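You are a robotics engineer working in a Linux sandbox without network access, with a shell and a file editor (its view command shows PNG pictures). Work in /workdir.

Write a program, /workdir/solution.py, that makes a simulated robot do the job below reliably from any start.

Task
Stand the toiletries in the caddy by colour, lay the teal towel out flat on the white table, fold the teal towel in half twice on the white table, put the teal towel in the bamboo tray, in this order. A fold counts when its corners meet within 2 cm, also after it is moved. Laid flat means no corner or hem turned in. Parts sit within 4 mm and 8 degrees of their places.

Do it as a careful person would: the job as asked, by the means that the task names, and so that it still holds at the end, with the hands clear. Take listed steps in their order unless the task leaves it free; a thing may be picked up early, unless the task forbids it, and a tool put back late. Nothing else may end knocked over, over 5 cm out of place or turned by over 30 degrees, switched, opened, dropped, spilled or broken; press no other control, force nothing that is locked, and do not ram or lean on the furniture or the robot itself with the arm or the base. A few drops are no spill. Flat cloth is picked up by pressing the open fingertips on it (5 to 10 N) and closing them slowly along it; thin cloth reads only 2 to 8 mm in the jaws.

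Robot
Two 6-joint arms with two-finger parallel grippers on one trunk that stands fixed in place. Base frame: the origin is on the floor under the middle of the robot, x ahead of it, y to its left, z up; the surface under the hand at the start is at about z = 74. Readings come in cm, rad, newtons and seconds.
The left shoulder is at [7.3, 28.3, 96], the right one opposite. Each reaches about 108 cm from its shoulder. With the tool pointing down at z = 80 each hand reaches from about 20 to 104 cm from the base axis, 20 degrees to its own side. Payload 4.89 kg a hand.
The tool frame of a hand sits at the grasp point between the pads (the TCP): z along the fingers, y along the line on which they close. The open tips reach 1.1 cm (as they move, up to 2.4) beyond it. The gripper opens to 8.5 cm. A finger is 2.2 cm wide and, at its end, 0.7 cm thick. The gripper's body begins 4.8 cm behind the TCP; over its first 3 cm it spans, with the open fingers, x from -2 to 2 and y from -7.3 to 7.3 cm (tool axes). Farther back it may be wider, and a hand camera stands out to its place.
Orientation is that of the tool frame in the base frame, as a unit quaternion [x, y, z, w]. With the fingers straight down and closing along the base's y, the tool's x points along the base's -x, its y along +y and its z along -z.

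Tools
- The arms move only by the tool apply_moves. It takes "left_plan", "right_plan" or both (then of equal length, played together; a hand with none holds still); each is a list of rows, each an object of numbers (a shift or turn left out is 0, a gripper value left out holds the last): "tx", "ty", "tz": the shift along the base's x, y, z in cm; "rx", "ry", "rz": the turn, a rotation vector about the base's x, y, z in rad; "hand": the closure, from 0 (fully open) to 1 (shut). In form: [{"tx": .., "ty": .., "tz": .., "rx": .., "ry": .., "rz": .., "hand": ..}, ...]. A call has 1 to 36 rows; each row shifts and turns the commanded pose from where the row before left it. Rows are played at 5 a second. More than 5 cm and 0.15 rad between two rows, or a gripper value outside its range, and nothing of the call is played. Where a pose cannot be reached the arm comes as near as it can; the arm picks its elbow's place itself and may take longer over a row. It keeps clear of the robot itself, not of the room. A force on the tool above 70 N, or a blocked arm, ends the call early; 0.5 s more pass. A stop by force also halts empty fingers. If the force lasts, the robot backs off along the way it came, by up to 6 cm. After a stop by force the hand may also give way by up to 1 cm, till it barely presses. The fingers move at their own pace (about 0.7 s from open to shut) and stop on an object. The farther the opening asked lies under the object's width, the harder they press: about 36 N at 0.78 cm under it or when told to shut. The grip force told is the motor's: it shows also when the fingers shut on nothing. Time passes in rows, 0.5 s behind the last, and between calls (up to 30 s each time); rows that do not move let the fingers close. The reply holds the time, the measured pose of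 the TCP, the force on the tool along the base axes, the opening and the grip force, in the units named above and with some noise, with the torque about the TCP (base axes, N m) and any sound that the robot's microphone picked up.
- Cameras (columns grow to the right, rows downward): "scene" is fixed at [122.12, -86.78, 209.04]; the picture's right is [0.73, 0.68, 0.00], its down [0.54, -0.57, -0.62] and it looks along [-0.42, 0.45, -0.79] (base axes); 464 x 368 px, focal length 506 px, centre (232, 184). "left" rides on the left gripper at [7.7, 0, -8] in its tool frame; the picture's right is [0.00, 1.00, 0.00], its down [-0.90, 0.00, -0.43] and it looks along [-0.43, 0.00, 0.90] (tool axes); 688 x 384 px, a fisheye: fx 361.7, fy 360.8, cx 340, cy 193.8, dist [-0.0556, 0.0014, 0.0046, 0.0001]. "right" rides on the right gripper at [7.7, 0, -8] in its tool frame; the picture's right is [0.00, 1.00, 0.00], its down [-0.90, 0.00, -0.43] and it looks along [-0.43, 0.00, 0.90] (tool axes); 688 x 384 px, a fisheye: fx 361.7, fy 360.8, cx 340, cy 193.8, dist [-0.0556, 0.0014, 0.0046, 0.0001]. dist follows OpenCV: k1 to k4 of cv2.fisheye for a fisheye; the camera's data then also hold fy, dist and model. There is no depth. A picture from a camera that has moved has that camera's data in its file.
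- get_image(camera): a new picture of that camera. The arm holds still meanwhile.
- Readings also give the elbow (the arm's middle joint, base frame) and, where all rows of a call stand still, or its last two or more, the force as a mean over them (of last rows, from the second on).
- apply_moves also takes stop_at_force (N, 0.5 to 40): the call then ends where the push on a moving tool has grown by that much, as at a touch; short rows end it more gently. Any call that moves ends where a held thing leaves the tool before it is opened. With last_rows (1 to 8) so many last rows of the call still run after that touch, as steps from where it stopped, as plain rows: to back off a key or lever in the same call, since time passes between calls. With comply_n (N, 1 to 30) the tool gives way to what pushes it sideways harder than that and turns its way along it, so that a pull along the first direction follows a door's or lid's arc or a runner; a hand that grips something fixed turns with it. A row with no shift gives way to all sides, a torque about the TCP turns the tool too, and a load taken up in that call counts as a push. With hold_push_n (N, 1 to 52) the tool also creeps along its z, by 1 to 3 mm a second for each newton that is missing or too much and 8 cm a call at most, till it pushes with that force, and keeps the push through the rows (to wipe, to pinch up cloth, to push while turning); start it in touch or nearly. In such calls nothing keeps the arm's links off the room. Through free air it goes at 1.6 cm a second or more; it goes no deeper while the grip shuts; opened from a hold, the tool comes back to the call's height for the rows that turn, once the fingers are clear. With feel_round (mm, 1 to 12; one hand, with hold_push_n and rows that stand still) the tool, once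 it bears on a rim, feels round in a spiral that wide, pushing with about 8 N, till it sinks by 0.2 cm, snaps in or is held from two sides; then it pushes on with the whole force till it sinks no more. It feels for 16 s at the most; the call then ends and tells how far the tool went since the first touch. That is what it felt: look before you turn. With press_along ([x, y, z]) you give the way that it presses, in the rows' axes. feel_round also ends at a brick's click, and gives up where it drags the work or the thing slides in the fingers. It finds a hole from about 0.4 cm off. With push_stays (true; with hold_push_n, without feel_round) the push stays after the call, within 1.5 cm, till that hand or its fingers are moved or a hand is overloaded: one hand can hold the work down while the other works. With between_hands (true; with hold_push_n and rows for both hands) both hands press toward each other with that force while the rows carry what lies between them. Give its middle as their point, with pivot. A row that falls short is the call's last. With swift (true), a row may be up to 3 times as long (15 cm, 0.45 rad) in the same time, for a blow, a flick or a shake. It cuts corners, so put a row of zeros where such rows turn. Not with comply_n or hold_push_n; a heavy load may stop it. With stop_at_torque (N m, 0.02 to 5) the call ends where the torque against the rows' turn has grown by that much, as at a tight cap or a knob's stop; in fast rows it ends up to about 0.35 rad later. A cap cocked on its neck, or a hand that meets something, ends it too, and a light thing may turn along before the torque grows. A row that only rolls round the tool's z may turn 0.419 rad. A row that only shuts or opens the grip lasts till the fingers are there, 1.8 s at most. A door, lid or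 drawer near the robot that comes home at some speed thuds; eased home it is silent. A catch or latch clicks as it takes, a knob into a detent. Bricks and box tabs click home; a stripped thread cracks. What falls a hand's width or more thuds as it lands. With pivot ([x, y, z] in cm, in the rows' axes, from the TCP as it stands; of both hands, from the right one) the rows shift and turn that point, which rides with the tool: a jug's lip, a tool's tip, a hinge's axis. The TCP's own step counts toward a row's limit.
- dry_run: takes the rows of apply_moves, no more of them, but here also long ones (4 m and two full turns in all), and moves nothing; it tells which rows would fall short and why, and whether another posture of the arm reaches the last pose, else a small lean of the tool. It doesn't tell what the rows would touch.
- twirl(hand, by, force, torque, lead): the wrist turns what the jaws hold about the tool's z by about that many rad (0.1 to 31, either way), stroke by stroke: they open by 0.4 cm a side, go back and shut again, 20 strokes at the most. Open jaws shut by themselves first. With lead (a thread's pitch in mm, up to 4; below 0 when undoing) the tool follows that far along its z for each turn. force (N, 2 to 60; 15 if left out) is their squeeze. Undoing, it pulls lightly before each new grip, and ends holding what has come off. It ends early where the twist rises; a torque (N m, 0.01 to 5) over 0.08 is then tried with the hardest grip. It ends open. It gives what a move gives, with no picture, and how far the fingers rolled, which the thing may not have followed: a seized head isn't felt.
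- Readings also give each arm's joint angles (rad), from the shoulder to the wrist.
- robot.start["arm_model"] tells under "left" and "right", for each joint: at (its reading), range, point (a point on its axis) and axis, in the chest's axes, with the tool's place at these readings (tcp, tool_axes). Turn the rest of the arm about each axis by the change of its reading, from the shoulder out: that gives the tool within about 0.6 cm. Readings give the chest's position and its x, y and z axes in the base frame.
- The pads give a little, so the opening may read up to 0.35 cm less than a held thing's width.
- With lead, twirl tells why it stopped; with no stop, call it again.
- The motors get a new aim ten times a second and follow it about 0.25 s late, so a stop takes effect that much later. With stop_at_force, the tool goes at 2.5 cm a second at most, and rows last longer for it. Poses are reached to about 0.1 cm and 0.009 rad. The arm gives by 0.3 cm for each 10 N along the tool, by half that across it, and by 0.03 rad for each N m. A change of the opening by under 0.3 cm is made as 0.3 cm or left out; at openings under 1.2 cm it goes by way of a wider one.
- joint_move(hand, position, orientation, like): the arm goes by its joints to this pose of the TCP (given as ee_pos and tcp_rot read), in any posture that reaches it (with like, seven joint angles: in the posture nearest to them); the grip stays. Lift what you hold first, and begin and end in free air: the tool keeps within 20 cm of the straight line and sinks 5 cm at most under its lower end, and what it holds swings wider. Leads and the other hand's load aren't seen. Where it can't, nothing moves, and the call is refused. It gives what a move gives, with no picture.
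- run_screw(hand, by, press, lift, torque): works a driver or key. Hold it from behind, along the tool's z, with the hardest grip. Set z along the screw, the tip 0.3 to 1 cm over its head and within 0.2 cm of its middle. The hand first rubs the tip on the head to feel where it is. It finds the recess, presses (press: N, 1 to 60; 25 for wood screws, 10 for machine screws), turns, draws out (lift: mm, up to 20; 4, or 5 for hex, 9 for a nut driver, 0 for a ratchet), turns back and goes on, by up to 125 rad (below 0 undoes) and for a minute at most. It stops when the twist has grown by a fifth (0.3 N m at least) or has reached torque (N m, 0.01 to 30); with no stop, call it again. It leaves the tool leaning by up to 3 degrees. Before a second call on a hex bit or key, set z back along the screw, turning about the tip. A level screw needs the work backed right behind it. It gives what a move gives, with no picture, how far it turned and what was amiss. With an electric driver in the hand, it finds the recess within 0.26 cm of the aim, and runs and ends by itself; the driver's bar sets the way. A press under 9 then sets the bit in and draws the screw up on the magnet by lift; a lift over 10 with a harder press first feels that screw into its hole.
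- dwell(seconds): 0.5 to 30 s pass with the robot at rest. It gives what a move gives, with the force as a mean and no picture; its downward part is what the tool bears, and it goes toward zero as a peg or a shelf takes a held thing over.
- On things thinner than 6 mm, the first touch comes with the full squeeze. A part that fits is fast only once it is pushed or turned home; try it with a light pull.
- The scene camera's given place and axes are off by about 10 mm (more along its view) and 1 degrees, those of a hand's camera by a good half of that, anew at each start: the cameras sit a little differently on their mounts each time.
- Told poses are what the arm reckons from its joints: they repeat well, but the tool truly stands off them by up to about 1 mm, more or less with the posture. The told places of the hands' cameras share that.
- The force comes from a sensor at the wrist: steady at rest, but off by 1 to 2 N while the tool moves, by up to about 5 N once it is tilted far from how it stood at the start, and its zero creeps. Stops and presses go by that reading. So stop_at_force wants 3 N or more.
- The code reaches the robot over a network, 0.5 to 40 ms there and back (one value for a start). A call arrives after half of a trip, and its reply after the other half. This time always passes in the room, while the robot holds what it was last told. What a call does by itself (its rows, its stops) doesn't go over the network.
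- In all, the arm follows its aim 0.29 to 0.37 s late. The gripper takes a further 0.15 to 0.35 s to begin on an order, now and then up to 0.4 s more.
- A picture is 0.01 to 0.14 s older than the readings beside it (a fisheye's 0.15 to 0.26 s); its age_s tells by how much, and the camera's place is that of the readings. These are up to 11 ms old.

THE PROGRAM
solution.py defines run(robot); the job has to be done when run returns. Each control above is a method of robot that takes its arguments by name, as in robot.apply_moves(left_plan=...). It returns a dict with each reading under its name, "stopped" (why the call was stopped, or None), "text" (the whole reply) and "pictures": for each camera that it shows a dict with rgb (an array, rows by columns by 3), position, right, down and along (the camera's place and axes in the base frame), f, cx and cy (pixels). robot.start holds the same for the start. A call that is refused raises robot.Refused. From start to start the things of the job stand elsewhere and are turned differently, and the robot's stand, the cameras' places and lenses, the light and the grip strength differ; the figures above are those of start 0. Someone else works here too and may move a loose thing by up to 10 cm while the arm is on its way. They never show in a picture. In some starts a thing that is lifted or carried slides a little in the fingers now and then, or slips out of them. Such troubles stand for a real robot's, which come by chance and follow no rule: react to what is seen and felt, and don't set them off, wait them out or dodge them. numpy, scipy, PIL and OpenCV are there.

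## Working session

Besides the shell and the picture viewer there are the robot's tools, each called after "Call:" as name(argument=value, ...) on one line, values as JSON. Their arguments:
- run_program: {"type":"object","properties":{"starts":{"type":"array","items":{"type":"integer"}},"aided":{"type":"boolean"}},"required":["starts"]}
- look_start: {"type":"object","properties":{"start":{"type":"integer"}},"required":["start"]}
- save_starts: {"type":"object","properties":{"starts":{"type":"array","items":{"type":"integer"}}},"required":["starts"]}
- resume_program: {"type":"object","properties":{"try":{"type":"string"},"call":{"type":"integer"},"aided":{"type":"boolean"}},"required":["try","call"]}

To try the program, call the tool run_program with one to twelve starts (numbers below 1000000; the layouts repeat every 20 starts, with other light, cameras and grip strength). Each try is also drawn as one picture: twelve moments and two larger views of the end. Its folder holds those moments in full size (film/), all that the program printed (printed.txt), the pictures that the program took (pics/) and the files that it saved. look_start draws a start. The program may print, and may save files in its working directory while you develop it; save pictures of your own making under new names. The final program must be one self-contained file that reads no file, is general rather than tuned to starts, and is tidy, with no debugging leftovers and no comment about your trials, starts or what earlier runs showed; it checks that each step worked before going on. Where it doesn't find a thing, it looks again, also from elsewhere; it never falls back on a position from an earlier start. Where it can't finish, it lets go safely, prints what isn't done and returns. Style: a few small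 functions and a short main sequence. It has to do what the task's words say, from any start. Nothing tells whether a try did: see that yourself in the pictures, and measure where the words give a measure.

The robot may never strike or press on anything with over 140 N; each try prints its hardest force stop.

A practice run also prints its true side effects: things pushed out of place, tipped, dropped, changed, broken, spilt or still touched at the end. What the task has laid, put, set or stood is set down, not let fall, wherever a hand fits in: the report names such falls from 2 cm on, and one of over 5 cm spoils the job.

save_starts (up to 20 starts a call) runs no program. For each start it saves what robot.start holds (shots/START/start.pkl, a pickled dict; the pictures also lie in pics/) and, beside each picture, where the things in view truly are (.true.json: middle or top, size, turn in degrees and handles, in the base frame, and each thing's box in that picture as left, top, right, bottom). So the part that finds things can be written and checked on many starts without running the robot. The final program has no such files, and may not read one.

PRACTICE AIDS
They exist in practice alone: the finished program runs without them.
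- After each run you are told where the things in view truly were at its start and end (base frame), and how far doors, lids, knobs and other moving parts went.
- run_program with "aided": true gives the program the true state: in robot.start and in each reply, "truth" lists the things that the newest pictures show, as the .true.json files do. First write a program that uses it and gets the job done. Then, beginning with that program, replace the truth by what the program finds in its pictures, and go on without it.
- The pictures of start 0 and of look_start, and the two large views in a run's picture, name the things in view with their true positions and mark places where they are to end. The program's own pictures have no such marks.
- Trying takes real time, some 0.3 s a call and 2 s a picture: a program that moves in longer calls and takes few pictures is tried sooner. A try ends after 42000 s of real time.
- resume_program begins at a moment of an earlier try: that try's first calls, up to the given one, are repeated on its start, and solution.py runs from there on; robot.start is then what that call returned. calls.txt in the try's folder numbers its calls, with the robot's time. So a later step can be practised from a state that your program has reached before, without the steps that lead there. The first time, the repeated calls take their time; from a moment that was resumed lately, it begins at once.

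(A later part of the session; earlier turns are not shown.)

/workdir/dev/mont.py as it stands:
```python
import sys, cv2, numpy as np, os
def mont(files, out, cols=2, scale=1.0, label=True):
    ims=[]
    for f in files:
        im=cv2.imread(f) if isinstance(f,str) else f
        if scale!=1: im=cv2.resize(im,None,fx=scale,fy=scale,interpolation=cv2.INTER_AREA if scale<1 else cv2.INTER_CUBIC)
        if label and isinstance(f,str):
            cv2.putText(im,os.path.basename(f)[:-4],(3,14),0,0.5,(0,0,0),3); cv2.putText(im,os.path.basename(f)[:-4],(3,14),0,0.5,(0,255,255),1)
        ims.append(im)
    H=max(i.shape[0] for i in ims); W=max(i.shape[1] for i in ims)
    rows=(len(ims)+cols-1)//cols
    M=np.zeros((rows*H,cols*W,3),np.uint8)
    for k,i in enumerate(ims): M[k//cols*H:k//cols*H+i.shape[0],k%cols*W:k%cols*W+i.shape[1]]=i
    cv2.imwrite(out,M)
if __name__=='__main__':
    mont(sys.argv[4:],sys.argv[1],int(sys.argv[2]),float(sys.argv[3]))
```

Call:
run_program(starts=[0,1,2,3,4,5,6,7,8,9,10,11], aided=true)

```text
start 0: the program ran to its end; ended at 293 s after 202 calls; force stops 0; side effects: none; picture: runs/007_start0/film.png
truly, at the start (base frame, cm): caddy middle [53.5, 26.5, 75.8], turned -87.0 degrees; shampoo miniature middle [44.2, 26.5, 79.0], turned -8.0 degrees; shower gel miniature middle [38.0, 17.0, 78.6], turned -147.0 degrees; lotion miniature middle [75.9, 38.1, 78.4], turned -94.0 degrees; after-sun miniature middle [61.9, 33.8, 78.2], turned 87.0 degrees; wrapped soap middle [68.6, 44.4, 77.3], turned 148.0 degrees; teal towel middle [53.4, -20.9, 76.0], its own corners [[47.6, -11.0, 74.5], [45.4, -21.9, 74.6], [45.0, -33.8, 74.7], [49.4, -13.0, 79.0]], 28% lying open; white table top [70.0, -10.0, 74.0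], turned -90.0 degrees; bamboo tray top [55.0, -47.5, 74.5], turned -90.0 degrees; bamboo tray middle [55.0, -47.5, 75.2], turned -90.0 degrees; round vase middle [95.0, 35.0, 81.6], turned -90.0 degrees
truly, at the end (base frame, cm): caddy middle [53.5, 26.5, 75.8], turned -87.0 degrees; shampoo miniature middle [52.9, 36.6, 79.8], turned -7.0 degrees; shower gel miniature middle [53.2, 31.6, 79.4], turned -147.0 degrees; lotion miniature middle [53.5, 26.6, 79.2], turned -93.0 degrees; after-sun miniature middle [53.8, 21.6, 79.0], turned 87.0 degrees; wrapped soap middle [54.0, 16.5, 78.1], turned -87.0 degrees; teal towel middle [53.4, -20.9, 76.0], its own corners [[47.6, -11.0, 74.5], [45.4, -21.9, 74.6], [45.0, -33.8, 74.7], [49.4, -13.0, 79.0]], 28% lying open; white table top [70.0, -10.0, 74.0], turned -90.0 degrees; bamboo tray top [55.0, -47.5, 74.5], turned -90.0 degrees; bamboo tray middle [55.0, -47.5, 75.2], turned -90.0 degrees

start 1: the program ran to its end; ended at 360 s after 233 calls; force stops 0; side effects: none; picture: runs/007_start1/film.png
truly, at the start (base frame, cm): caddy middle [34.2, 19.7, 75.8], turned -91.0 degrees; shampoo miniature middle [64.4, 23.7, 79.0], turned 173.0 degrees; shower gel miniature middle [54.0, 11.5, 78.6], turned -138.0 degrees; lotion miniature middle [48.0, 21.2, 78.4], turned 62.0 degrees; after-sun miniature middle [63.2, 41.1, 78.2], turned 49.0 degrees; wrapped soap middle [54.4, 24.6, 77.3], turned 26.0 degrees; teal towel middle [36.4, -13.0, 75.9], its own corners [[33.9, -2.1, 74.5], [28.9, -11.0, 74.5], [25.1, -24.7, 74.6], [38.5, -4.5, 80.1]], 29% lying open; white table top [55.0, -10.0, 74.0], turned -90.0 degrees; bamboo tray top [40.0, -47.5, 74.5], turned -90.0 degrees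; round vase middle [80.0, 35.0, 81.6], turned -90.0 degrees; bamboo tray middle [40.0, -47.5, 75.2], turned -90.0 degrees
truly, at the end (base frame, cm): caddy middle [33.8, 19.5, 75.8], turned -91.0 degrees; shampoo miniature middle [64.4, 23.7, 79.0], turned 173.0 degrees; shower gel miniature middle [33.8, 24.6, 79.4], turned -77.0 degrees; lotion miniature middle [33.8, 19.6, 79.2], turned 62.0 degrees; after-sun miniature middle [63.2, 41.1, 78.2], turned 49.0 degrees; wrapped soap middle [33.7, 9.6, 78.1], turned 89.0 degrees; teal towel middle [36.4, -13.0, 75.9], its own corners [[33.9, -2.1, 74.5], [28.9, -11.0, 74.5], [25.1, -24.7, 74.6], [38.5, -4.5, 80.1]], 29% lying open; white table top [55.0, -10.0, 74.0], turned -90.0 degrees; bamboo tray top [40.0, -47.5, 74.5], turned -90.0 degrees; bamboo tray middle [40.0, -47.5, 75.2], turned -90.0 degrees; round vase middle [80.0, 35.0, 81.6], turned -90.0 degrees

start 2: the program ran to its end; ended at 383 s after 258 calls; force stops 0; side effects: none; picture: runs/007_start2/film.png
truly, at the start (base frame, cm): caddy middle [44.2, 20.3, 75.8], turned 98.0 degrees; shampoo miniature middle [65.4, 16.1, 79.0], turned -45.0 degrees; shower gel miniature middle [70.0, 40.9, 78.6], turned 157.0 degrees; lotion miniature middle [46.0, 39.8, 78.4], turned 160.0 degrees; after-sun miniature middle [63.5, 31.2, 78.2], turned -31.0 degrees; wrapped soap middle [69.6, 24.4, 77.3], turned 23.0 degrees; teal towel middle [48.5, -7.3, 76.1], its own corners [[44.6, 4.2, 74.6], [40.4, -5.2, 74.6], [39.0, -21.0, 74.3], [48.9, 1.2, 80.0]], 27% lying open; white table top [65.0, -5.0, 74.0], turned -90.0 degrees; bamboo tray top [50.0, -42.5, 74.5], turned -90.0 degrees; round vase middle [90.0, 40.0,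 81.6], turned -90.0 degrees
truly, at the end (base frame, cm): caddy middle [44.2, 20.3, 75.8], turned 98.0 degrees; shampoo miniature middle [57.9, 16.7, 75.8], turned 53.0 degrees; shower gel miniature middle [44.8, 15.4, 79.4], turned 156.0 degrees; lotion miniature middle [44.2, 20.3, 79.2], turned 160.0 degrees; after-sun miniature middle [43.5, 25.3, 79.0], turned -31.0 degrees; wrapped soap middle [42.8, 30.2, 78.1], turned 99.0 degrees; teal towel middle [48.5, -7.3, 76.1], its own corners [[44.6, 4.2, 74.6], [40.4, -5.2, 74.6], [39.0, -21.0, 74.3], [48.9, 1.2, 80.0]], 27% lying open; white table top [65.0, -5.0, 74.0], turned -90.0 degrees; bamboo tray top [50.0, -42.5, 74.5], turned -90.0 degrees; bamboo tray middle [50.0, -42.5, 75.2], turned -90.0 degrees

start 3: the program ran to its end; ended at 290 s after 209 calls; force stops 0; side effects: none; picture: runs/007_start3/film.png
truly, at the start (base frame, cm): caddy middle [31.3, 33.1, 75.8], turned -94.0 degrees; shampoo miniature middle [39.9, 31.1, 79.0], turned 78.0 degrees; shower gel miniature middle [39.6, 21.0, 78.6], turned -76.0 degrees; lotion miniature middle [44.7, 41.4, 78.4], turned 16.0 degrees; after-sun miniature middle [60.2, 23.8, 78.2], turned -50.0 degrees; wrapped soap middle [46.5, 34.1, 77.3], turned 143.0 degrees; teal towel middle [36.4, -10.7, 76.0], its own corners [[33.3, 0.6, 74.5], [28.5, -8.8, 74.7], [24.1, -21.8, 74.7], [37.1, -2.4, 79.8]], 30% lying open; white table top [55.0, -5.0, 74.0], turned -90.0 degrees; bamboo tray top [40.0, -42.5, 74.5], turned -90.0 degrees; round vase middle [80.0, 40.0, 81.6], turned -90.0 degrees
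truly, at the end (base frame, cm): caddy middle [31.3, 33.0, 75.8], turned -95.0 degrees; shampoo miniature middle [32.1, 42.9, 79.8], turned 137.0 degrees; shower gel miniature middle [31.6, 37.9, 79.4], turned -18.0 degrees; lotion miniature middle [31.3, 32.9, 79.2], turned 74.0 degrees; after-sun miniature middle [30.9, 28.1, 79.0], turned -51.0 degrees; wrapped soap middle [30.5, 23.0, 78.1], turned 84.0 degrees; teal towel middle [36.4, -10.7, 76.0], its own corners [[33.3, 0.6, 74.5], [28.5, -8.8, 74.7], [24.1, -21.8, 74.7], [37.1, -2.4, 79.8]], 30% lying open; white table top [55.0, -5.0, 74.0], turned -90.0 degrees; bamboo tray top [40.0, -42.5, 74.5], turned -90.0 degrees; bamboo tray middle [40.0, -42.5, 75.2], turned -90.0 degrees; round vase middle [80.0, 40.0, 81.6], turned -90.0 degrees

start 4: the program ran to its end; ended at 281 s after 186 calls; force stops 0; side effects: none; picture: runs/007_start4/film.png
truly, at the start (base frame, cm): caddy middle [41.0, 23.0, 75.8], turned -84.0 degrees; shampoo miniature middle [50.6, 24.9, 79.0], turned 84.0 degrees; shower gel miniature middle [69.5, 36.3, 78.6], turned -133.0 degrees; lotion miniature middle [51.5, 35.2, 78.4], turned -39.0 degrees; after-sun miniature middle [59.5, 21.6, 78.2], turned -32.0 degrees; wrapped soap middle [51.9, 12.2, 77.3], turned -174.0 degrees; teal towel middle [47.0, -18.6, 76.1], its own corners [[42.8, -7.1, 74.6], [38.8, -16.7, 74.7], [35.0, -29.1, 74.3], [47.4, -10.4, 80.0]], 28% lying open; white table top [65.0, -10.0, 74.0], turned -90.0 degrees; bamboo tray top [50.0, -47.5, 74.5], turned -90.0 degrees; bamboo tray middle [50.0, -47.5, 75.2], turned -90.0 degrees
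truly, at the end (base frame, cm): caddy middle [40.9, 23.0, 75.8], turned -84.0 degrees; shampoo miniature middle [50.6, 24.9, 79.0], turned 84.0 degrees; shower gel miniature middle [40.4, 26.2, 80.9], turned -143.0 degrees; lotion miniature middle [40.9, 22.8, 79.3], turned -39.0 degrees; after-sun miniature middle [41.4, 18.1, 79.0], turned -31.0 degrees; wrapped soap middle [42.0, 13.0, 78.1], turned 96.0 degrees; teal towel middle [47.0, -18.6, 76.1], its own corners [[42.8, -7.1, 74.6], [38.8, -16.7, 74.7], [35.0, -29.1, 74.3], [47.4, -10.4, 80.0]], 28% lying open; white table top [65.0, -10.0, 74.0], turned -90.0 degrees; bamboo tray top [50.0, -47.5, 74.5], turned -90.0 degrees; bamboo tray middle [50.0, -47.5, 75.2], turned -90.0 degrees
EXC run
    stand_toiletries(arms)
    ~~~~~~~~~~~~~~~~^^^^^^
  File "solution.py", line 903, in stand_toiletries
    item = locate(arms, name)
  File "solution.py", line 794, in locate
    raise Trouble(f"the {name} toiletry is not to be seen")
<run_path>.Trouble: the orange toiletry is not to be seen

start 5: the program ran to its end; ended at 297 s after 204 calls; force stops 0; side effects: none; picture: runs/007_start5/film.png
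truly, at the start (base frame, cm): caddy middle [35.0, 43.9, 75.8], turned 94.0 degrees; shampoo miniature middle [67.6, 22.5, 79.0], turned 2.0 degrees; shower gel miniature middle [46.1, 42.3, 78.6], turned 76.0 degrees; lotion miniature middle [68.8, 33.3, 78.4], turned 47.0 degrees; after-sun miniature middle [34.2, 21.8, 78.2], turned -118.0 degrees; wrapped soap middle [50.1, 28.1, 77.3], turned -76.0 degrees; teal towel middle [42.5, 1.6, 76.1], its own corners [[38.6, 12.2, 74.6], [34.6, 2.1, 74.4], [31.9, -9.2, 74.7], [44.8, 8.0, 78.4]], 28% lying open; white table top [60.0, 0.0, 74.0], turned -90.0 degrees; bamboo tray top [45.0, -37.5, 74.5], turned -90.0 degrees; bamboo tray middle [45.0, -37.5, 75.2], turned -90.0 degrees; round vase middle [85.0, 45.0, 81.6], turned -90.0 degrees
truly, at the end (base frame, cm): caddy middle [35.1, 43.9, 75.8], turned 94.0 degrees; shampoo miniature middle [35.6, 34.0, 79.8], turned 2.0 degrees; shower gel miniature middle [35.4, 39.0, 79.4], turned 75.0 degrees; lotion miniature middle [35.0, 44.0, 79.2], turned 47.0 degrees; after-sun miniature middle [34.7, 49.0, 79.0], turned -118.0 degrees; wrapped soap middle [34.4, 53.9, 78.1], turned -87.0 degrees; teal towel middle [42.5, 1.6, 76.1], its own corners [[38.6, 12.2, 74.6], [34.6, 2.1, 74.4], [31.9, -9.2, 74.7], [44.8, 8.0, 78.4]], 28% lying open; white table top [60.0, 0.0, 74.0], turned -90.0 degrees; bamboo tray top [45.0, -37.5, 74.5], turned -90.0 degrees; bamboo tray middle [45.0, -37.5, 75.2], turned -90.0 degrees

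start 6: the program ran to its end; ended at 200 s after 123 calls; force stops 0; side effects: none; picture: runs/007_start6/film.png
truly, at the start (base frame, cm): caddy middle [43.4, 41.5, 75.8], turned -6.0 degrees; shampoo miniature middle [71.9, 42.3, 79.0], turned -62.0 degrees; shower gel miniature middle [57.1, 26.4, 78.6], turned 105.0 degrees; lotion miniature middle [35.6, 30.7, 78.4], turned -48.0 degrees; after-sun miniature middle [76.3, 34.6, 78.2], turned -32.0 degrees; wrapped soap middle [63.1, 17.7, 77.3], turned 137.0 degrees; teal towel middle [46.4, -9.3, 76.2], its own corners [[40.9, 0.5, 74.6], [38.8, -10.2, 74.5], [37.9, -21.4, 74.6], [47.3, -2.7, 79.8]], 26% lying open; white table top [60.0, 0.0, 74.0], turned -90.0 degrees; bamboo tray top [45.0, -37.5, 74.5], turned -90.0 degrees; bamboo tray middle [45.0, -37.5, 75.2], turned -90.0 degrees; round vase middle [85.0, 45.0, 81.6], turned -90.0 degrees
truly, at the end (base frame, cm): caddy middle [43.3, 41.4, 75.8], turned -7.0 degrees; shampoo miniature middle [71.9, 42.3, 79.0], turned -62.0 degrees; shower gel miniature middle [57.1, 26.4, 78.6], turned 105.0 degrees; lotion miniature middle [35.6, 30.7, 78.4], turned -48.0 degrees; after-sun miniature middle [50.2, 40.5, 80.2], turned -40.0 degrees; wrapped soap middle [53.4, 40.2, 78.2], turned 173.0 degrees; teal towel middle [46.4, -9.3, 76.2], its own corners [[40.9, 0.5, 74.6], [38.8, -10.2, 74.5], [37.9, -21.4, 74.6], [47.3, -2.7, 79.8]], 26% lying open; white table top [60.0, 0.0, 74.0], turned -90.0 degrees; bamboo tray top [45.0, -37.5, 74.5], turned -90.0 degrees; bamboo tray middle [45.0, -37.5, 75.2], turned -90.0 degrees
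EXC run
    stand_toiletries(arms)
    ~~~~~~~~~~~~~~~~^^^^^^
  File "solution.py", line 903, in stand_toiletries
    item = locate(arms, name)
  File "solution.py", line 794, in locate
    raise Trouble(f"the {name} toiletry is not to be seen")
<run_path>.Trouble: the yellow toiletry is not to be seen

start 7: the program ran to its end; ended at 392 s after 243 calls; force stops 0; side effects: none; picture: runs/007_start7/film.png
truly, at the start (base frame, cm): caddy middle [29.0, 18.0, 75.8], turned -79.0 degrees; shampoo miniature middle [42.7, 16.0, 79.0], turned -145.0 degrees; shower gel miniature middle [60.9, 14.6, 78.6], turned 176.0 degrees; lotion miniature middle [54.1, 32.6, 78.4], turned -131.0 degrees; after-sun miniature middle [45.1, 48.3, 78.2], turned -141.0 degrees; wrapped soap middle [67.1, 38.8, 77.3], turned -115.0 degrees; teal towel middle [42.8, -8.0, 76.1], its own corners [[38.9, 2.6, 74.6], [35.0, -7.4, 74.5], [31.5, -17.1, 74.5], [41.9, 0.3, 80.9]], 27% lying open; white table top [55.0, -5.0, 74.0], turned -90.0 degrees; bamboo tray top [40.0, -42.5, 74.5], turned -90.0 degrees; round vase middle [80.0, 40.0, 81.6], turned -90.0 degrees; bamboo tray middle [40.0, -42.5, 75.2], turned -90.0 degrees
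truly, at the end (base frame, cm): caddy middle [28.9, 18.1, 75.8], turned -78.0 degrees; shampoo miniature middle [28.1, 26.4, 82.6], turned -136.0 degrees; shower gel miniature middle [27.8, 22.8, 79.4], turned -179.0 degrees; lotion miniature middle [28.9, 18.1, 79.2], turned -131.0 degrees; after-sun miniature middle [29.9, 13.3, 79.0], turned 176.0 degrees; wrapped soap middle [31.0, 8.3, 78.1], turned -77.0 degrees; teal towel middle [42.8, -8.0, 76.1], its own corners [[38.9, 2.6, 74.6], [35.0, -7.4, 74.5], [31.5, -17.1, 74.5], [41.9, 0.3, 80.9]], 27% lying open; white table top [55.0, -5.0, 74.0], turned -90.0 degrees; bamboo tray top [40.0, -42.5, 74.5], turned -90.0 degrees; bamboo tray middle [40.0, -42.5, 75.2], turned -90.0 degrees
EXC n run
    stand_toiletries(arms)
    ~~~~~~~~~~~~~~~~^^^^^^
  File "solution.py", line 903, in stand_toiletries
    item = locate(arms, name)
  File "solution.py", line 794, in locate
    raise Trouble(f"the {name} toiletry is not to be seen")
<run_path>.Trouble: the teal toiletry is not to be seen

start 8: the program ran to its end; ended at 145 s after 90 calls; force stops 0; side effects: none; picture: runs/007_start8/film.png
truly, at the start (base frame, cm): caddy middle [35.8, 46.2, 75.8], turned 89.0 degrees; shampoo miniature middle [56.0, 31.4, 79.0], turned -55.0 degrees; shower gel miniature middle [67.6, 39.0, 78.6], turned 170.0 degrees; lotion miniature middle [56.3, 41.3, 78.4], turned 75.0 degrees; after-sun miniature middle [56.5, 21.2, 78.2], turned 27.0 degrees; wrapped soap middle [62.9, 25.0, 77.3], turned 135.0 degrees; teal towel middle [43.8, -6.0, 75.9], its own corners [[42.8, 5.7, 74.6], [36.5, -2.3, 74.8], [29.7, -15.5, 74.4], [46.7, 2.1, 79.3]], 30% lying open; white table top [60.0, 0.0,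 74.0], turned -90.0 degrees; bamboo tray top [45.0, -37.5, 74.5], turned -90.0 degrees; round vase middle [85.0, 45.0, 81.6], turned -90.0 degrees
truly, at the end (base frame, cm): caddy middle [35.6, 46.0, 75.8], turned 88.0 degrees; shampoo miniature middle [56.0, 31.4, 79.0], turned -55.0 degrees; shower gel miniature middle [67.6, 39.0, 78.6], turned 170.0 degrees; lotion miniature middle [56.3, 41.3, 78.4], turned 75.0 degrees; after-sun miniature middle [56.5, 21.2, 78.2], turned 27.0 degrees; wrapped soap middle [36.4, 56.0, 79.1], turned 88.0 degrees; teal towel middle [43.8, -6.0, 75.9], its own corners [[42.8, 5.7, 74.6], [36.5, -2.3, 74.8], [29.7, -15.5, 74.4], [46.7, 2.1, 79.3]], 30% lying open; white table top [60.0, 0.0, 74.0], turned -90.0 degrees; bamboo tray top [45.0, -37.5, 74.5], turned -90.0 degrees; bamboo tray middle [45.0, -37.5, 75.2], turned -90.0 degrees
EXC n run
    stand_toiletries(arms)
    ~~~~~~~~~~~~~~~~^^^^^^
  File "solution.py", line 903, in stand_toiletries
    item = locate(arms, name)
  File "solution.py", line 794, in locate
    raise Trouble(f"the {name} toiletry is not to be seen")
<run_path>.Trouble: the pink toiletry is not to be seen

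start 9: the program ran to its end; ended at 342 s after 236 calls; force stops 0; side effects: none; picture: runs/007_start9/film.png
truly, at the start (base frame, cm): caddy middle [35.2, 35.1, 75.8], turned 106.0 degrees; shampoo miniature middle [63.5, 26.8, 79.0], turned -115.0 degrees; shower gel miniature middle [47.3, 28.2, 78.6], turned -176.0 degrees; lotion miniature middle [65.3, 3.9, 78.4], turned -140.0 degrees; after-sun miniature middle [42.8, 18.2, 78.2], turned -154.0 degrees; wrapped soap middle [63.3, 33.5, 77.3], turned -149.0 degrees; teal towel middle [46.4, -16.4, 76.1], its own corners [[43.0, -6.1, 74.5], [38.8, -16.0, 74.4], [35.8, -27.0, 74.7], [47.7, -9.1, 79.5]], 27% lying open; white table top [60.0, -10.0, 74.0], turned -90.0 degrees; bamboo tray top [45.0, -47.5, 74.5], turned -90.0 degrees; round vase middle [85.0, 35.0, 81.6], turned -90.0 degrees
truly, at the end (base frame, cm): caddy middle [35.0, 35.2, 75.8], turned 104.0 degrees; shampoo miniature middle [37.4, 25.5, 79.8], turned -115.0 degrees; shower gel miniature middle [36.1, 30.4, 79.4], turned -176.0 degrees; lotion miniature middle [34.9, 35.2, 79.2], turned -144.0 degrees; after-sun miniature middle [33.7, 40.0, 79.0], turned -154.0 degrees; wrapped soap middle [32.5, 44.8, 78.1], turned -76.0 degrees; teal towel middle [46.4, -16.4, 76.1], its own corners [[43.0, -6.1, 74.5], [38.8, -16.0, 74.4], [35.8, -27.0, 74.7], [47.7, -9.1, 79.5]], 27% lying open; white table top [60.0, -10.0, 74.0], turned -90.0 degrees; bamboo tray top [45.0, -47.5, 74.5], turned -90.0 degrees; bamboo tray middle [45.0, -47.5, 75.2], turned -90.0 degrees; round vase middle [85.0, 35.0, 81.6], turned -90.0 degrees

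start 10: the program ran to its end; ended at 141 s after 90 calls; force stops 0; side effects: none; picture: runs/007_start10/film.png
truly, at the start (base frame, cm): caddy middle [32.8, 34.5, 75.8], turned -57.0 degrees; shampoo miniature middle [49.3, 25.9, 79.0], turned 122.0 degrees; shower gel miniature middle [60.6, 50.1, 78.6], turned 114.0 degrees; lotion miniature middle [60.3, 26.2, 78.4], turned 161.0 degrees; after-sun miniature middle [46.0, 46.9, 78.2], turned -12.0 degrees; wrapped soap middle [51.9, 41.5, 77.3], turned 118.0 degrees; teal towel middle [41.7, -12.1, 76.2], its own corners [[33.9, -3.4, 74.5], [34.6, -14.9, 74.3], [37.7, -26.2, 76.3], [36.6, -3.6, 78.3]], 28% lying open; white table top [55.0, 0.0, 74.0], turned -90.0 degrees; bamboo tray top [40.0, -37.5, 74.5], turned -90.0 degrees; round vase middle [80.0, 45.0, 81.6], turned -90.0 degrees
truly, at the end (base frame, cm): caddy middle [32.7, 34.9, 75.8], turned -59.0 degrees; shampoo miniature middle [49.3, 25.9, 79.0], turned 122.0 degrees; shower gel miniature middle [60.6, 50.1, 78.6], turned 114.0 degrees; lotion miniature middle [60.3, 26.2, 78.4], turned 161.0 degrees; after-sun miniature middle [46.0, 46.9, 78.2], turned -12.0 degrees; wrapped soap middle [38.4, 26.6, 79.1], turned 121.0 degrees; teal towel middle [41.7, -12.1, 76.2], its own corners [[33.9, -3.4, 74.5], [34.6, -14.9, 74.3], [37.7, -26.2, 76.3], [36.6, -3.6, 78.3]], 28% lying open; white table top [55.0, 0.0, 74.0], turned -90.0 degrees; bamboo tray top [40.0, -37.5, 74.5], turned -90.0 degrees; bamboo tray middle [40.0, -37.5, 75.2], turned -90.0 degrees
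EXC n run
    stand_toiletries(arms)
    ~~~~~~~~~~~~~~~~^^^^^^
  File "solution.py", line 903, in stand_toiletries
    item = locate(arms, name)
  File "solution.py", line 794, in locate
    raise Trouble(f"the {name} toiletry is not to be seen")
<run_path>.Trouble: the pink toiletry is not to be seen

start 11: the program ran to its end; ended at 297 s after 193 calls; force stops 0; side effects: none; picture: runs/007_start11/film.png
truly, at the start (base frame, cm): caddy middle [51.3, 38.1, 75.8], turned -1.0 degrees; shampoo miniature middle [61.9, 16.0, 79.0], turned -43.0 degrees; shower gel miniature middle [37.5, 20.9, 78.6], turned 82.0 degrees; lotion miniature middle [48.3, 48.9, 78.4], turned -52.0 degrees; after-sun miniature middle [76.3, 20.7, 78.2], turned -132.0 degrees; wrapped soap middle [80.5, 28.3, 77.3], turned 108.0 degrees; teal towel middle [49.0, -15.5, 76.2], its own corners [[43.5, -5.3, 74.5], [41.3, -16.5, 74.4], [41.2, -29.1, 74.6], [47.7, -8.2, 76.8]], 28% lying open; white table top [65.0, -5.0, 74.0], turned -90.0 degrees; bamboo tray top [50.0, -42.5, 74.5], turned -90.0 degrees; bamboo tray middle [50.0, -42.5, 75.2], turned -90.0 degrees
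truly, at the end (base frame, cm): caddy middle [51.3, 38.1, 75.8], turned -1.0 degrees; shampoo miniature middle [61.9, 16.0, 79.0], turned -43.0 degrees; shower gel miniature middle [48.1, 38.3, 80.9], turned 78.0 degrees; lotion miniature middle [51.6, 38.1, 79.3], turned -80.0 degrees; after-sun miniature middle [56.2, 38.0, 79.0], turned -133.0 degrees; wrapped soap middle [61.2, 37.9, 78.1], turned 179.0 degrees; teal towel middle [49.0, -15.5, 76.2], its own corners [[43.5, -5.3, 74.5], [41.3, -16.5, 74.4], [41.2, -29.1, 74.6], [47.7, -8.2, 76.8]], 28% lying open; white table top [65.0, -5.0, 74.0], turned -90.0 degrees; bamboo tray top [50.0, -42.5, 74.5], turned -90.0 degrees; bamboo tray middle [50.0, -42.5, 75.2], turned -90.0 degrees
EXC run
    stand_toiletries(arms)
    ~~~~~~~~~~~~~~~~^^^^^^
  File "solution.py", line 903, in stand_toiletries
    item = locate(arms, name)
  File "solution.py", line 794, in locate
    raise Trouble(f"the {name} toiletry is not to be seen")
<run_path>.Trouble: the orange toiletry is not to be seen
```

```bash
cd /workdir/runs; cat 007_start0/log.txt | head -42 | cut -c1-170; echo; grep -h -E "aim|down|feel|end" 007_start{8,10,6,4}/log.txt | cut -c1-330
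```

```text
23/27 cal right [-0.15 -0.33 -0.62] [0.11 0.02 0.43] [179, 169, 188, 187] [-0.06  0.02  0.15]
39/51 cal left [-0.38  0.06 -0.89] [-0.4   0.38 -0.16] [186, 150, 187, 172, 145] [-0.04 -0.05  0.04]
45/64 pink [ 0.05  0.02 -0.  ] gap 1.6 [68.65 44.42 78.2  -2.07  0.4 ] [53.99 16.47 78.6   0.05  0.4 ] 2.2
48/73    over 0.83 [ 0.05  0.01 -0.  ]
52/79    over 0.69 [ 0.09  0.03 -0.  ]
57/84    grip 2.19 2.2
57/84    held 0.14 [-0.02 -0.06 -0.  ]
60/90    hand 0.46 [-0.2  -0.    0.52] 1.0 [ 0.08 -0.03 -0.5 ] [-0.17 -0.04  0.02]
60/90    caddy 159 [-0.01 -0.04  0.08]
64/94    hand 0.5 [-0.03 -0.01  0.08] 1.6 [ 0.17 -0.   -0.57] [ 0.12 -0.   -0.49]
64/94    caddy 155 [-0.01 -0.02  0.06]
68/98    caddy 153 [-0.02 -0.03  0.02]
68/98    hand 0.48 [-0.02  0.    0.09] 1.3 [ 0.12 -0.03 -0.64] [ 0.09 -0.03 -0.55]
68/98    aim (array([ 0.01, -0.02,  5.1 ]), 0, 0.0)
69/103    down -0.11 [-1.1  2.   1.7] stopped in row 20 (left hand): the force on the tool changed by as much as was asked; the commanded pose now lies on the row's line,
71/106    end True (array([ 0.01, -0.02,  0.8 ]), 0, 0.0)
77/113 yellow [ 0.08  0.06 -0.  ] gap 1.6 [61.98 33.86 78.2  -1.31  0.  ] [53.74 21.48 78.6  -1.31  0.  ] 2.8
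80/119    over 0.46 [ 0.09 -0.11 -0.  ]
84/125    over 0.39 [ 0.1  -0.13 -0.  ]
89/131    grip 2.81 2.8
89/131    held 0.19 [ 0.03 -0.1  -0.  ]
92/135    hand 0.32 [ 0.05  0.01 -0.04] 0.4 [-0.03 -0.21  0.03] [-0.03 -0.23 -0.01]
92/135    caddy 92 [-0.04 -0.04 -0.02]
96/139    hand 0.36 [-0.09  0.01  0.18] 0.6 [ 0.02 -0.2  -0.21] [ 0.   -0.15 -0.03]
96/139    caddy 84 [-0.   -0.07  0.02]
100/144    caddy 71 [-0.   -0.08  0.04]
100/144    hand 0.39 [ 0.07  0.02 -0.12] 0.6 [-0.05 -0.19  0.11] [-0.07 -0.21 -0.01]
100/144    aim (array([-0.09,  0.04,  4.6 ]), 0, '')
101/148    down 0.4 [-0.4  0.3  0.7] stopped in row 18 (left hand): the force on the tool changed by as much as was asked; the commanded pose now lies on the row's line, 
103/151    end True (array([-0.09,  0.04,  0.8 ]), 0, '')
109/160 purple [ 0.08  0.05 -0.  ] gap 1.6 [75.98 38.15 78.2  -1.31  0.2 ] [53.5  26.42 78.6  -1.31  0.2 ] 3.0
112/166    over 0.42 [ 0.06 -0.09 -0.  ]
116/172    over 0.39 [ 0.05 -0.09 -0.  ]
121/178    grip 3.0 3.0
121/178    held 0.1 [ 0.08 -0.2  -0.  ]
124/182    hand 0.18 [ 0.1   0.02 -0.12] 0.8 [-0.06 -0.11  0.12] [-0.06 -0.17  0.  ]
124/182    caddy 106 [-0.   -0.04  0.04]
128/187    hand 0.17 [ 0.07  0.01 -0.08] 0.3 [-0.04 -0.03  0.15] [-0.03 -0.1   0.07]
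128/187    caddy 96 [-0.04 -0.08  0.01]
132/191    caddy 78 [-0.02 -0.05  0.05]
132/191    hand 0.07 [ 0.18  0.   -0.02] 1.3 [-0.04 -0.06  0.06] [-0.02 -0.16  0.04]
132/191    aim (array([-0.1 ,  0.01,  4.6 ]), 0, '')

68/96    aim (array([0.  , 0.07, 4.5 ]), 1, 179.0)
69/98    down 3.29 [ 0.2 -0.2 -0.4] stopped in row 6 (left hand): the force on the tool changed by as much as was asked; the commanded pose now lies on the row's line, as far along as the tool got
70/114    feel 2.33 [ 0.5 -0.4  0.2] time: 113.5
72/116    end False (array([ 0.02, -0.45,  1.1 ]), 48, 0.0)
68/93    aim (array([-0.12, -0.21,  4.6 ]), 0, 0.0)
69/95    down 3.19 [-0.1  0.   0.7] stopped in row 7 (left hand): the force on the tool changed by as much as was asked; the commanded pose now lies on the row's line, as far along as the tool got
70/112    feel 2.48 [ 0.2 -4.9  5.9] time: 111.8
72/116    end False (array([0.05, 0.61, 1.1 ]), 45, 0.0)
68/98    aim (array([-0.34, -0.09,  4.7 ]), 0, 179.0)
69/100    down 3.01 [-0.3 -0.1  0.9] stopped in row 7 (left hand): the force on the tool changed by as much as was asked; the commanded pose now lies on the row's line, as far along as the tool got
70/107    feel 0.19 [-0.3  0.   1.4] time: 107.3
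72/111    end True (array([-0.04,  0.11,  0.8 ]), 0, 0.0)
101/147    aim (array([-0.75, -0.18,  5.9 ]), 0, '')
102/150    down 1.76 [-1.2 -0.5  0.4] stopped in row 12 (left hand): the force on the tool changed by as much as was asked; the commanded pose now lies on the row's line, as far along as the tool got
103/167    feel 1.77 [-0.1  1.3  5.3] time: 167.2
105/171    end False (array([ 1.96, -0.05,  1.8 ]), 40, '')
68/95    aim (array([ 0.05, -0.05,  4.6 ]), 0, 0.0)
69/99    down 0.42 [0.6 0.1 1.6] stopped in row 18 (left hand): the force on the tool changed by as much as was asked; the commanded pose now lies on the row's line, as far along as the tool got
71/102    end True (array([ 0.05, -0.05,  0.8 ]), 0, 0.0)
100/139    aim (array([-0.18, -0.1 ,  4.6 ]), 0, '')
101/144    down 0.41 [0.4 0.4 0.3] stopped in row 18 (left hand): the force on the tool changed by as much as was asked; the commanded pose now lies on the row's line, as far along as the tool got
103/147    end True (array([-0.09, -0.11,  0.8 ]), 0, '')
132/184    aim (array([-0.11, -0.09,  4.7 ]), 0, '')
133/188    down 0.41 [0.2 0.1 0.2] stopped in row 19 (left hand): the force on the tool changed by as much as was asked; the commanded pose now lies on the row's line, as far along as the tool got
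135/192    end True (array([-0.11, -0.09,  0.8 ]), 0, '')
164/230    aim (array([-0.67, -0.41,  6.1 ]), 0, '')
165/233    down 1.72 [0.5 0.7 0.5] stopped in row 12 (left hand): the force on the tool changed by as much as was asked; the commanded pose now lies on the row's line, as far along as the tool got
166/250    feel 1.6 [ 1.3 -2.5  8.2] time: 250.4
168/255    end False (array([ 1.77, -0.16,  1.8 ]), 29, '')
```

```bash
cd /workdir/runs; sed -n '/yellow/,$p' 007_start6/log.txt | head -12 | cut -c1-150; sed -n '/^[0-9/]* pink/,/aim/p' 007_start10/log.txt | cut -c1-150;  ls 007_start6/pics | grep png | tr '\n' ' '; cd ..; python3 dev/mont.py dev/m.png 3 0.75 runs/007_start6/pics/{079,083,089,092,096,100}_left.png runs/007_start10/pics/{057,060,068}_left.png
```

```text
78/118 yellow [ 0.02  0.04 -0.  ] gap 1.6 [76.32 34.64 78.2   0.    0.  ] [48.32 41.04 78.6   0.    0.  ] 2.8
81/122    over 0.6 [ 0.05  0.03 -0.  ]
85/128    over 0.58 [ 0.1   0.06 -0.  ]
90/134    grip 2.77 2.8
90/134    held 0.34 [ 0.1   0.07 -0.  ]
93/138    hand 0.32 [-0.49 -0.02  1.07] 6.2 [ 0.05  0.09 -1.14] [ 0.02  0.1  -0.05]
93/138    caddy 92 [-0.05  0.06 -0.25]
97/143    hand 0.43 [-0.18 -0.04  0.34] 7.1 [ 0.15  0.02 -1.42] [ 0.04  0.05 -1.07]
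97/143    caddy 87 [-0.02  0.05 -0.24]
101/147    caddy 72 [-0.01  0.06 -0.24]
101/147    hand 0.33 [-0.   -0.02 -0.  ] 6.7 [ 0.21  0.05 -1.4 ] [ 0.19  0.07 -1.41]
101/147    aim (array([-0.75, -0.18,  5.9 ]), 0, '')
45/65 pink [ 0.02 -0.07 -0.  ] gap 1.6 [51.92 41.43 78.2   0.53  0.  ] [38.15 26.12 78.6   0.57  0.  ] 2.2
48/68    over 0.72 [ 0.03  0.02 -0.  ]
52/74    over 0.28 [ 0.08  0.03 -0.  ]
57/80    grip 2.18 2.2
57/80    held 0.17 [ 0.07  0.06 -0.  ]
60/84    hand 0.36 [-0.07  0.02  0.31] 0.5 [ 0.14  0.13 -0.34] [ 0.08  0.07 -0.03]
60/84    caddy 167 [-0.09  0.03 -0.05]
64/88    hand 0.41 [-0.06  0.01  0.33] 1.1 [ 0.14  0.14 -0.32] [0.06 0.07 0.01]
64/88    caddy 161 [-0.11  0.03 -0.04]
68/93    caddy 152 [-0.11  0.04 -0.08]
68/93    hand 0.42 [-0.04  0.02  0.3 ] 0.8 [ 0.14  0.11 -0.29] [0.09 0.05 0.01]
68/93    aim (array([-0.12, -0.21,  4.6 ]), 0, 0.0)
000_left.png 000_right.png 000_scene.png 003_left.png 005_right.png 009_left.png 011_right.png 016_right.png 019_right.png 023_right.png 026_right.png 031_left.png 035_left.png 039_left.png 042_left.png 046_left.png 050_left.png 054_left.png 058_left.png 063_left.png 069_left.png 072_left.png 077_left.png 082_left.png 091_left.png 094_left.png 098_left.png 103_left.png 108_left.png 112_left.png 116_left.png 121_left.png 129_left.png 133_left.png 136_left.png 140_left.png 143_left.png 147_left.png [ WARN:0@0.010] global loadsave.cpp:275 findDecoder imread_('runs/007_start6/pics/079_left.png'): can't open/read file: check file path/integrity
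Traceback (most recent call last):
  File "/workdir/dev/mont.py", line 16, in <module>
    mont(sys.argv[4:],sys.argv[1],int(sys.argv[2]),float(sys.argv[3]))
    ~~~~^^^^^^^^^^^^^^^^^^^^^^^^^^^^^^^^^^^^^^^^^^^^^^^^^^^^^^^^^^^^^^
  File "/workdir/dev/mont.py", line 6, in mont
    if scale!=1: im=cv2.resize(im,None,fx=scale,fy=scale,interpolation=cv2.INTER_AREA if scale<1 else cv2.INTER_CUBIC)
                    ~~~~~~~~~~^^^^^^^^^^^^^^^^^^^^^^^^^^^^^^^^^^^^^^^^^^^^^^^^^^^^^^^^^^^^^^^^^^^^^^^^^^^^^^^^^^^^^^^^
cv2.error: OpenCV(4.12.0) /io/opencv/modules/imgproc/src/resize.cpp:4208: error: (-215:Assertion failed) !ssize.empty() in function 'resize'
```

View /workdir/dev/m.png

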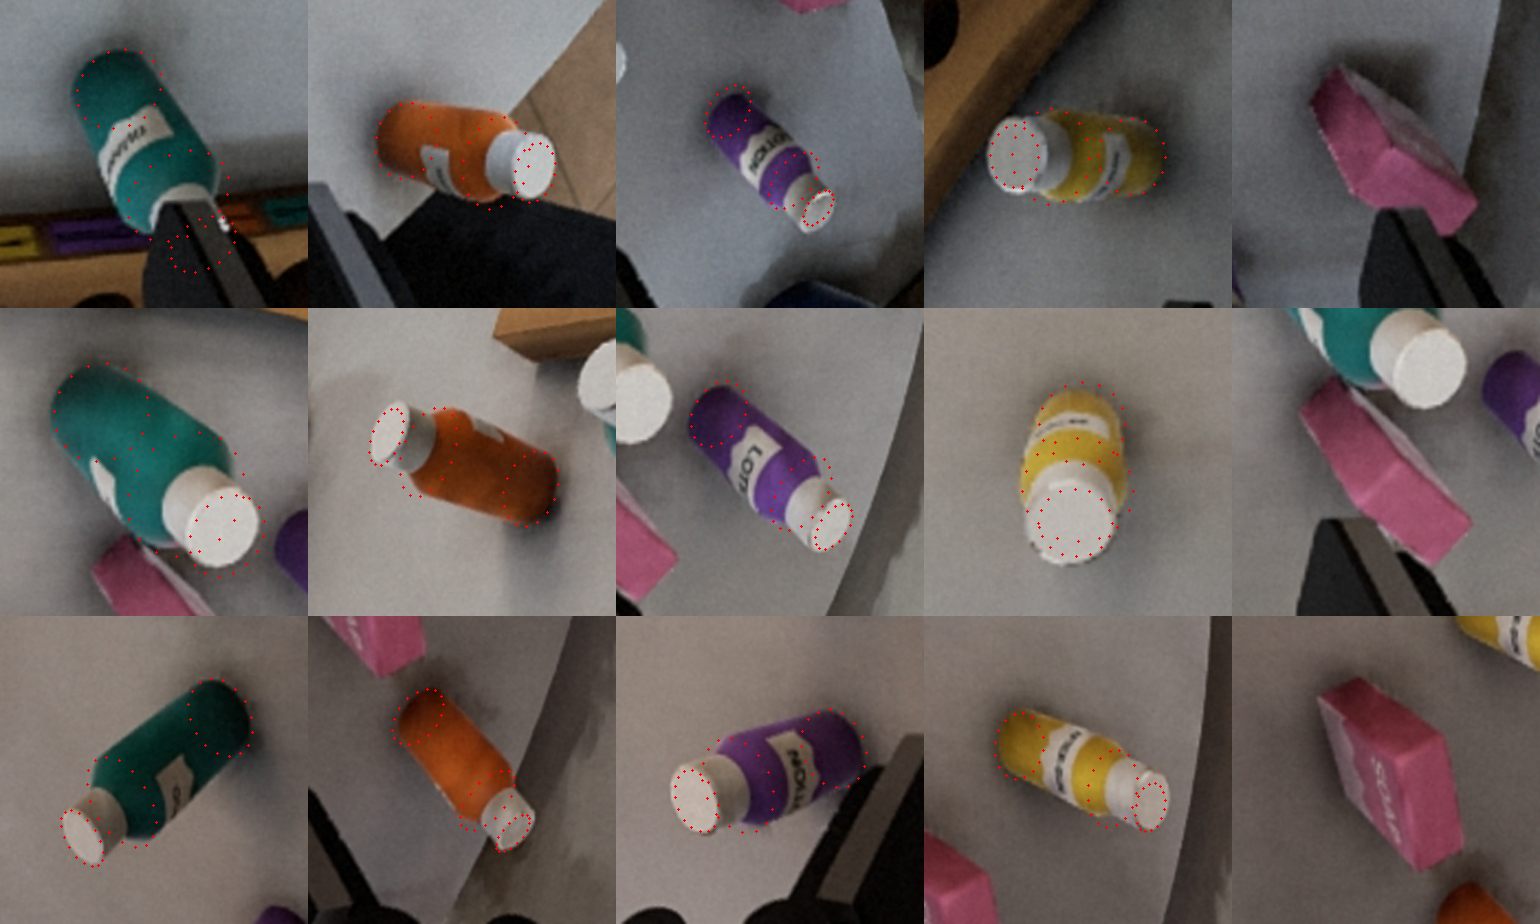

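```bash
cd /workdir; python3 dev/mont.py dev/m.png 3 0.62 runs/007_start6/pics/{082,091,094,103}_left.png $(ls runs/007_start10/pics/*left.png | sed -n '13p;16p') $(ls runs/007_start8/pics/*left.png | sed -n '13p;16p;17p')
```

```text
(no output)
```

View /workdir/dev/m.png

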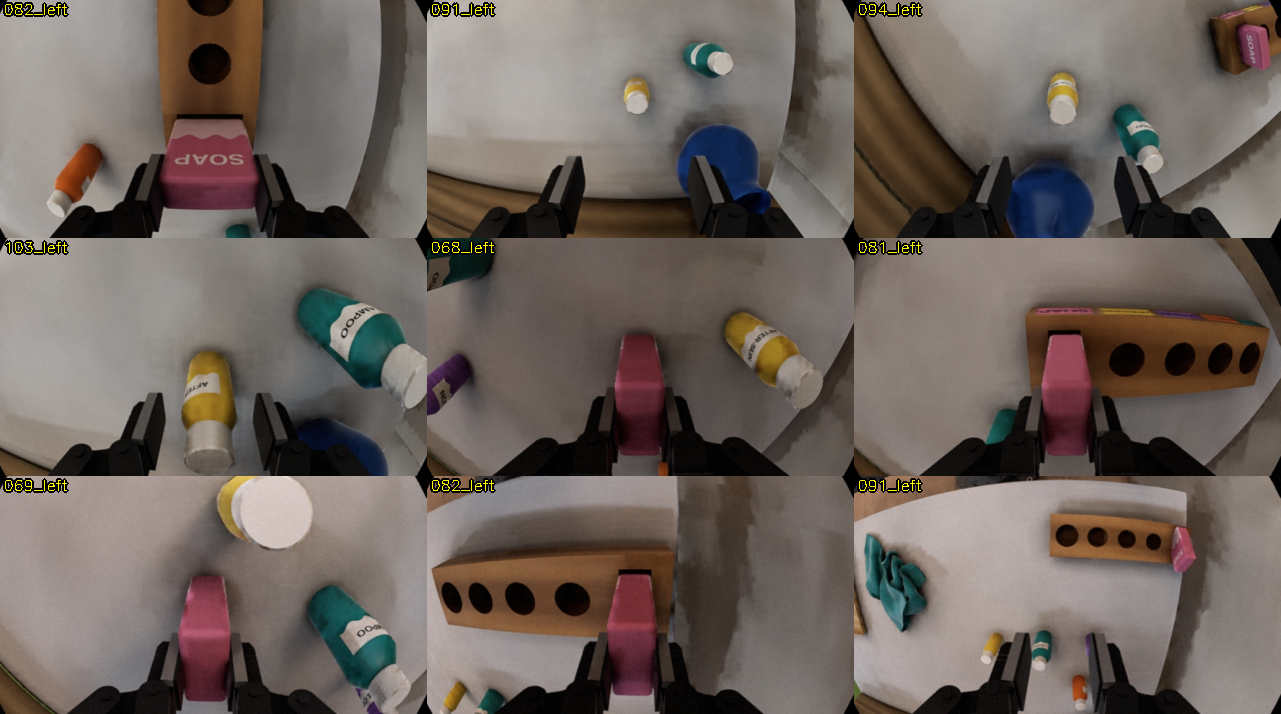

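```bash
cd /workdir/runs; for i in 0 1 2 3 4 5 6 7 8 9 10 11; do grep -A1 " held " 007_start$i/log.txt | grep " hand " | sed 's/.*\] *\(tilt[0-9]*\)\? *\(\[[^]]*\].*\)$/\2/' | tr '\n' ' '; echo; done; echo; sed -n '/ teal/,$p' 007_start2/log.txt | cut -c1-140 | head -30; sed -n '/ yellow/,$p' 007_start1/log.txt | head -8 | cut -c1-140;  sed -n '/ teal/,$p' 007_start1/log.txt | head -4 | cut -c1-140; grep -h -E "wall|cal " 007_start*/log.txt | cut -d' ' -f2- | awk '/wall/{printf "%s ",$2} /cal/{n++} END{print n}'
```

```text
[-0.17 -0.04  0.02] [-0.03 -0.23 -0.01] [-0.06 -0.17  0.  ] [ 0.08 -0.1  -0.05] [ 0.16 -0.09  0.05] 
[ 0.1  -0.29 -0.09] [0.02 0.05 0.07] [0.04 0.05 0.05] 
[ 0.1   0.04 -0.03] [-0.03 -0.07  0.01] [-0.02 -0.11  0.01] [-0.13 -0.01  0.04] [-0.02 -0.06 -0.04] 
[ 0.13  0.07 -0.01] [ 0.03 -0.09 -0.05] [-0.05  0.16  0.  ] [ 0.03  0.07 -0.02] [-0.04  0.16 -0.03] 
[-0.11  0.12  0.05] [ 0.01 -0.05  0.02] [ 0.03 -0.14 -0.01] [ 0.   -0.08  0.01] 
[0.09 0.06 0.03] [ 0.03 -0.06  0.  ] [ 0.06 -0.08 -0.04] [-0.01 -0.07 -0.  ] [-0.01 -0.13 -0.02] 
[-0.23  0.15 -0.  ] [ 0.02  0.1  -0.05] 
[ 0.18  0.06 -0.02] [-0.07 -0.17  0.02] [-0.02 -0.06  0.02] [-0.   -0.1  -0.01] [ 0.02 -0.11 -0.14] 
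[ 0.1  -0.08  0.01] 
[-0.1  -0.15  0.03] [ 0.03 -0.    0.03] [ 0.07 -0.07  0.04] [ 0.08 -0.12  0.01] [ 0.09 -0.    0.08] 
[ 0.08  0.07 -0.03] 
[-0.05  0.15 -0.05] [ 0.13  0.02 -0.05] [ 0.05 -0.04  0.  ] [ 0.06 -0.05 -0.04] 

174/244 teal [-0.02  0.05  0.  ] gap 1.6 [65.38 16.15 78.2  -1.05  0.  ] [45.5  10.39 78.6  -1.05  0.  ] 3.6
177/250    over 0.58 [-0.01 -0.01  0.  ]
181/256    over 0.58 [0.04 0.02 0.  ]
186/262    grip 3.48 3.6
186/262    held 0.38 [-0.05 -0.01  0.  ]
187/264 !! stopped stopped in row 7 (left hand): the held thing left the tool; the commanded pose is now the measured one
191/267    end False (array([  2.65, -20.68,   0.  ]), 0, '')
200/279 teal [-0.08  0.07  0.  ] gap 1.6 [65.62 15.97 78.2  -1.05  0.  ] [45.5  10.39 78.6  -1.05  0.  ] 3.6
203/285    over 0.54 [-0.08 -0.01  0.  ]
207/291    over 0.55 [-0.07 -0.01  0.  ]
212/297    grip 3.44 3.6
212/297    held 0.41 [ 0.03 -0.05  0.  ]
215/301    hand 0.34 [-0.02  0.01  0.03] 0.3 [-0.   -0.06 -0.07] [-0.02 -0.06 -0.04]
215/301    caddy 48 [-0.07 -0.02 -0.11]
219/305    hand 0.32 [-0.06  0.01  0.18] 1.2 [-0.01 -0.07 -0.16] tilt1 [-0.02 -0.07  0.02] tilt1
219/305    caddy 41 [-0.06 -0.01 -0.12]
223/310    caddy 33 [-0.05  0.01 -0.02]
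226/314    hand 0.0 [0. 0. 0.] 25.4 [ 0.09 -0.04 -0.04] tilt25 [ 0.09 -0.04 -0.04] tilt25
226/314    aim (array([ 9.04, -6.83, 26.1 ]), 25, '')
229/331    down 9.34 [0.  0.4 0.8] stopped in row 16 (left hand): the force on the tool changed by as much as was asked; the commanded pose 
230/348    feel 9.28 [-0.7  0.9  7. ] time: 348.1
left_ee_pos: [47.95, 13.92, 90.28]
left_tcp_rot: [0.313, 0.947, 0.024, -0.069]
left_force: [-0.7, 0.9, 7.0]
left_mean force: [0.5, -0.12, 7.87]
left_ft_torque: [-0.08, 0.08, 0.01]
left_gripper_width: 3.44
left_grip_force: 23.6
left_joint angles: [0.344, 0.232, 0.0, 1.925, 2.018, 1.614, -0.293]
left_elbow: [15.02, 37.99, 137.41]
81/115 yellow [-0.15  0.08 -0.  ] gap 1.6 [63.05 41.18 78.2  -1.57  0.2 ] [34.05 14.77 78.6  -1.57  0.2 ] 2.8
84/124    over 0.3 [-0.04 -0.02 -0.  ]
88/130    over 0.13 [ 0.35 -0.92 -0.  ]
98/144 yellow [-0.13  0.11 -0.  ] gap 1.6 [63.07 41.21 78.2  -1.57  0.2 ] [34.05 14.77 78.6  -1.57  0.2 ] 2.8
101/152    over 0.3 [-0.02 -0.06 -0.  ]
105/158    over 0.17 [ 0.18 -0.52 -0.  ]
115/172 yellow [-0.14  0.09 -0.  ] gap 1.6 [63.06 41.19 78.2  -1.57  0.2 ] [34.05 14.77 78.6  -1.57  0.2 ] 2.8
118/180    over 0.25 [ 0.02 -0.15 -0.  ]
194/299 teal [-0.06  0.13  0.  ] gap 1.6 [64.34 23.83 78.2  -1.31  0.  ] [34.15 29.85 78.6  -1.31  0.  ] 3.6
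197/305    over 0.3 [ 0.01 -0.14  0.  ]
201/311    over 0.16 [-0.02 -0.01  0.  ]
208/320 teal [-0.06  0.13  0.  ] gap 1.6 [64.34 23.83 78.2  -1.31  0.  ] [34.15 29.85 78.6  -1.31  0.  ] 3.6
298 354 149 311 404 307 296 310 207 405 147 351 24
```

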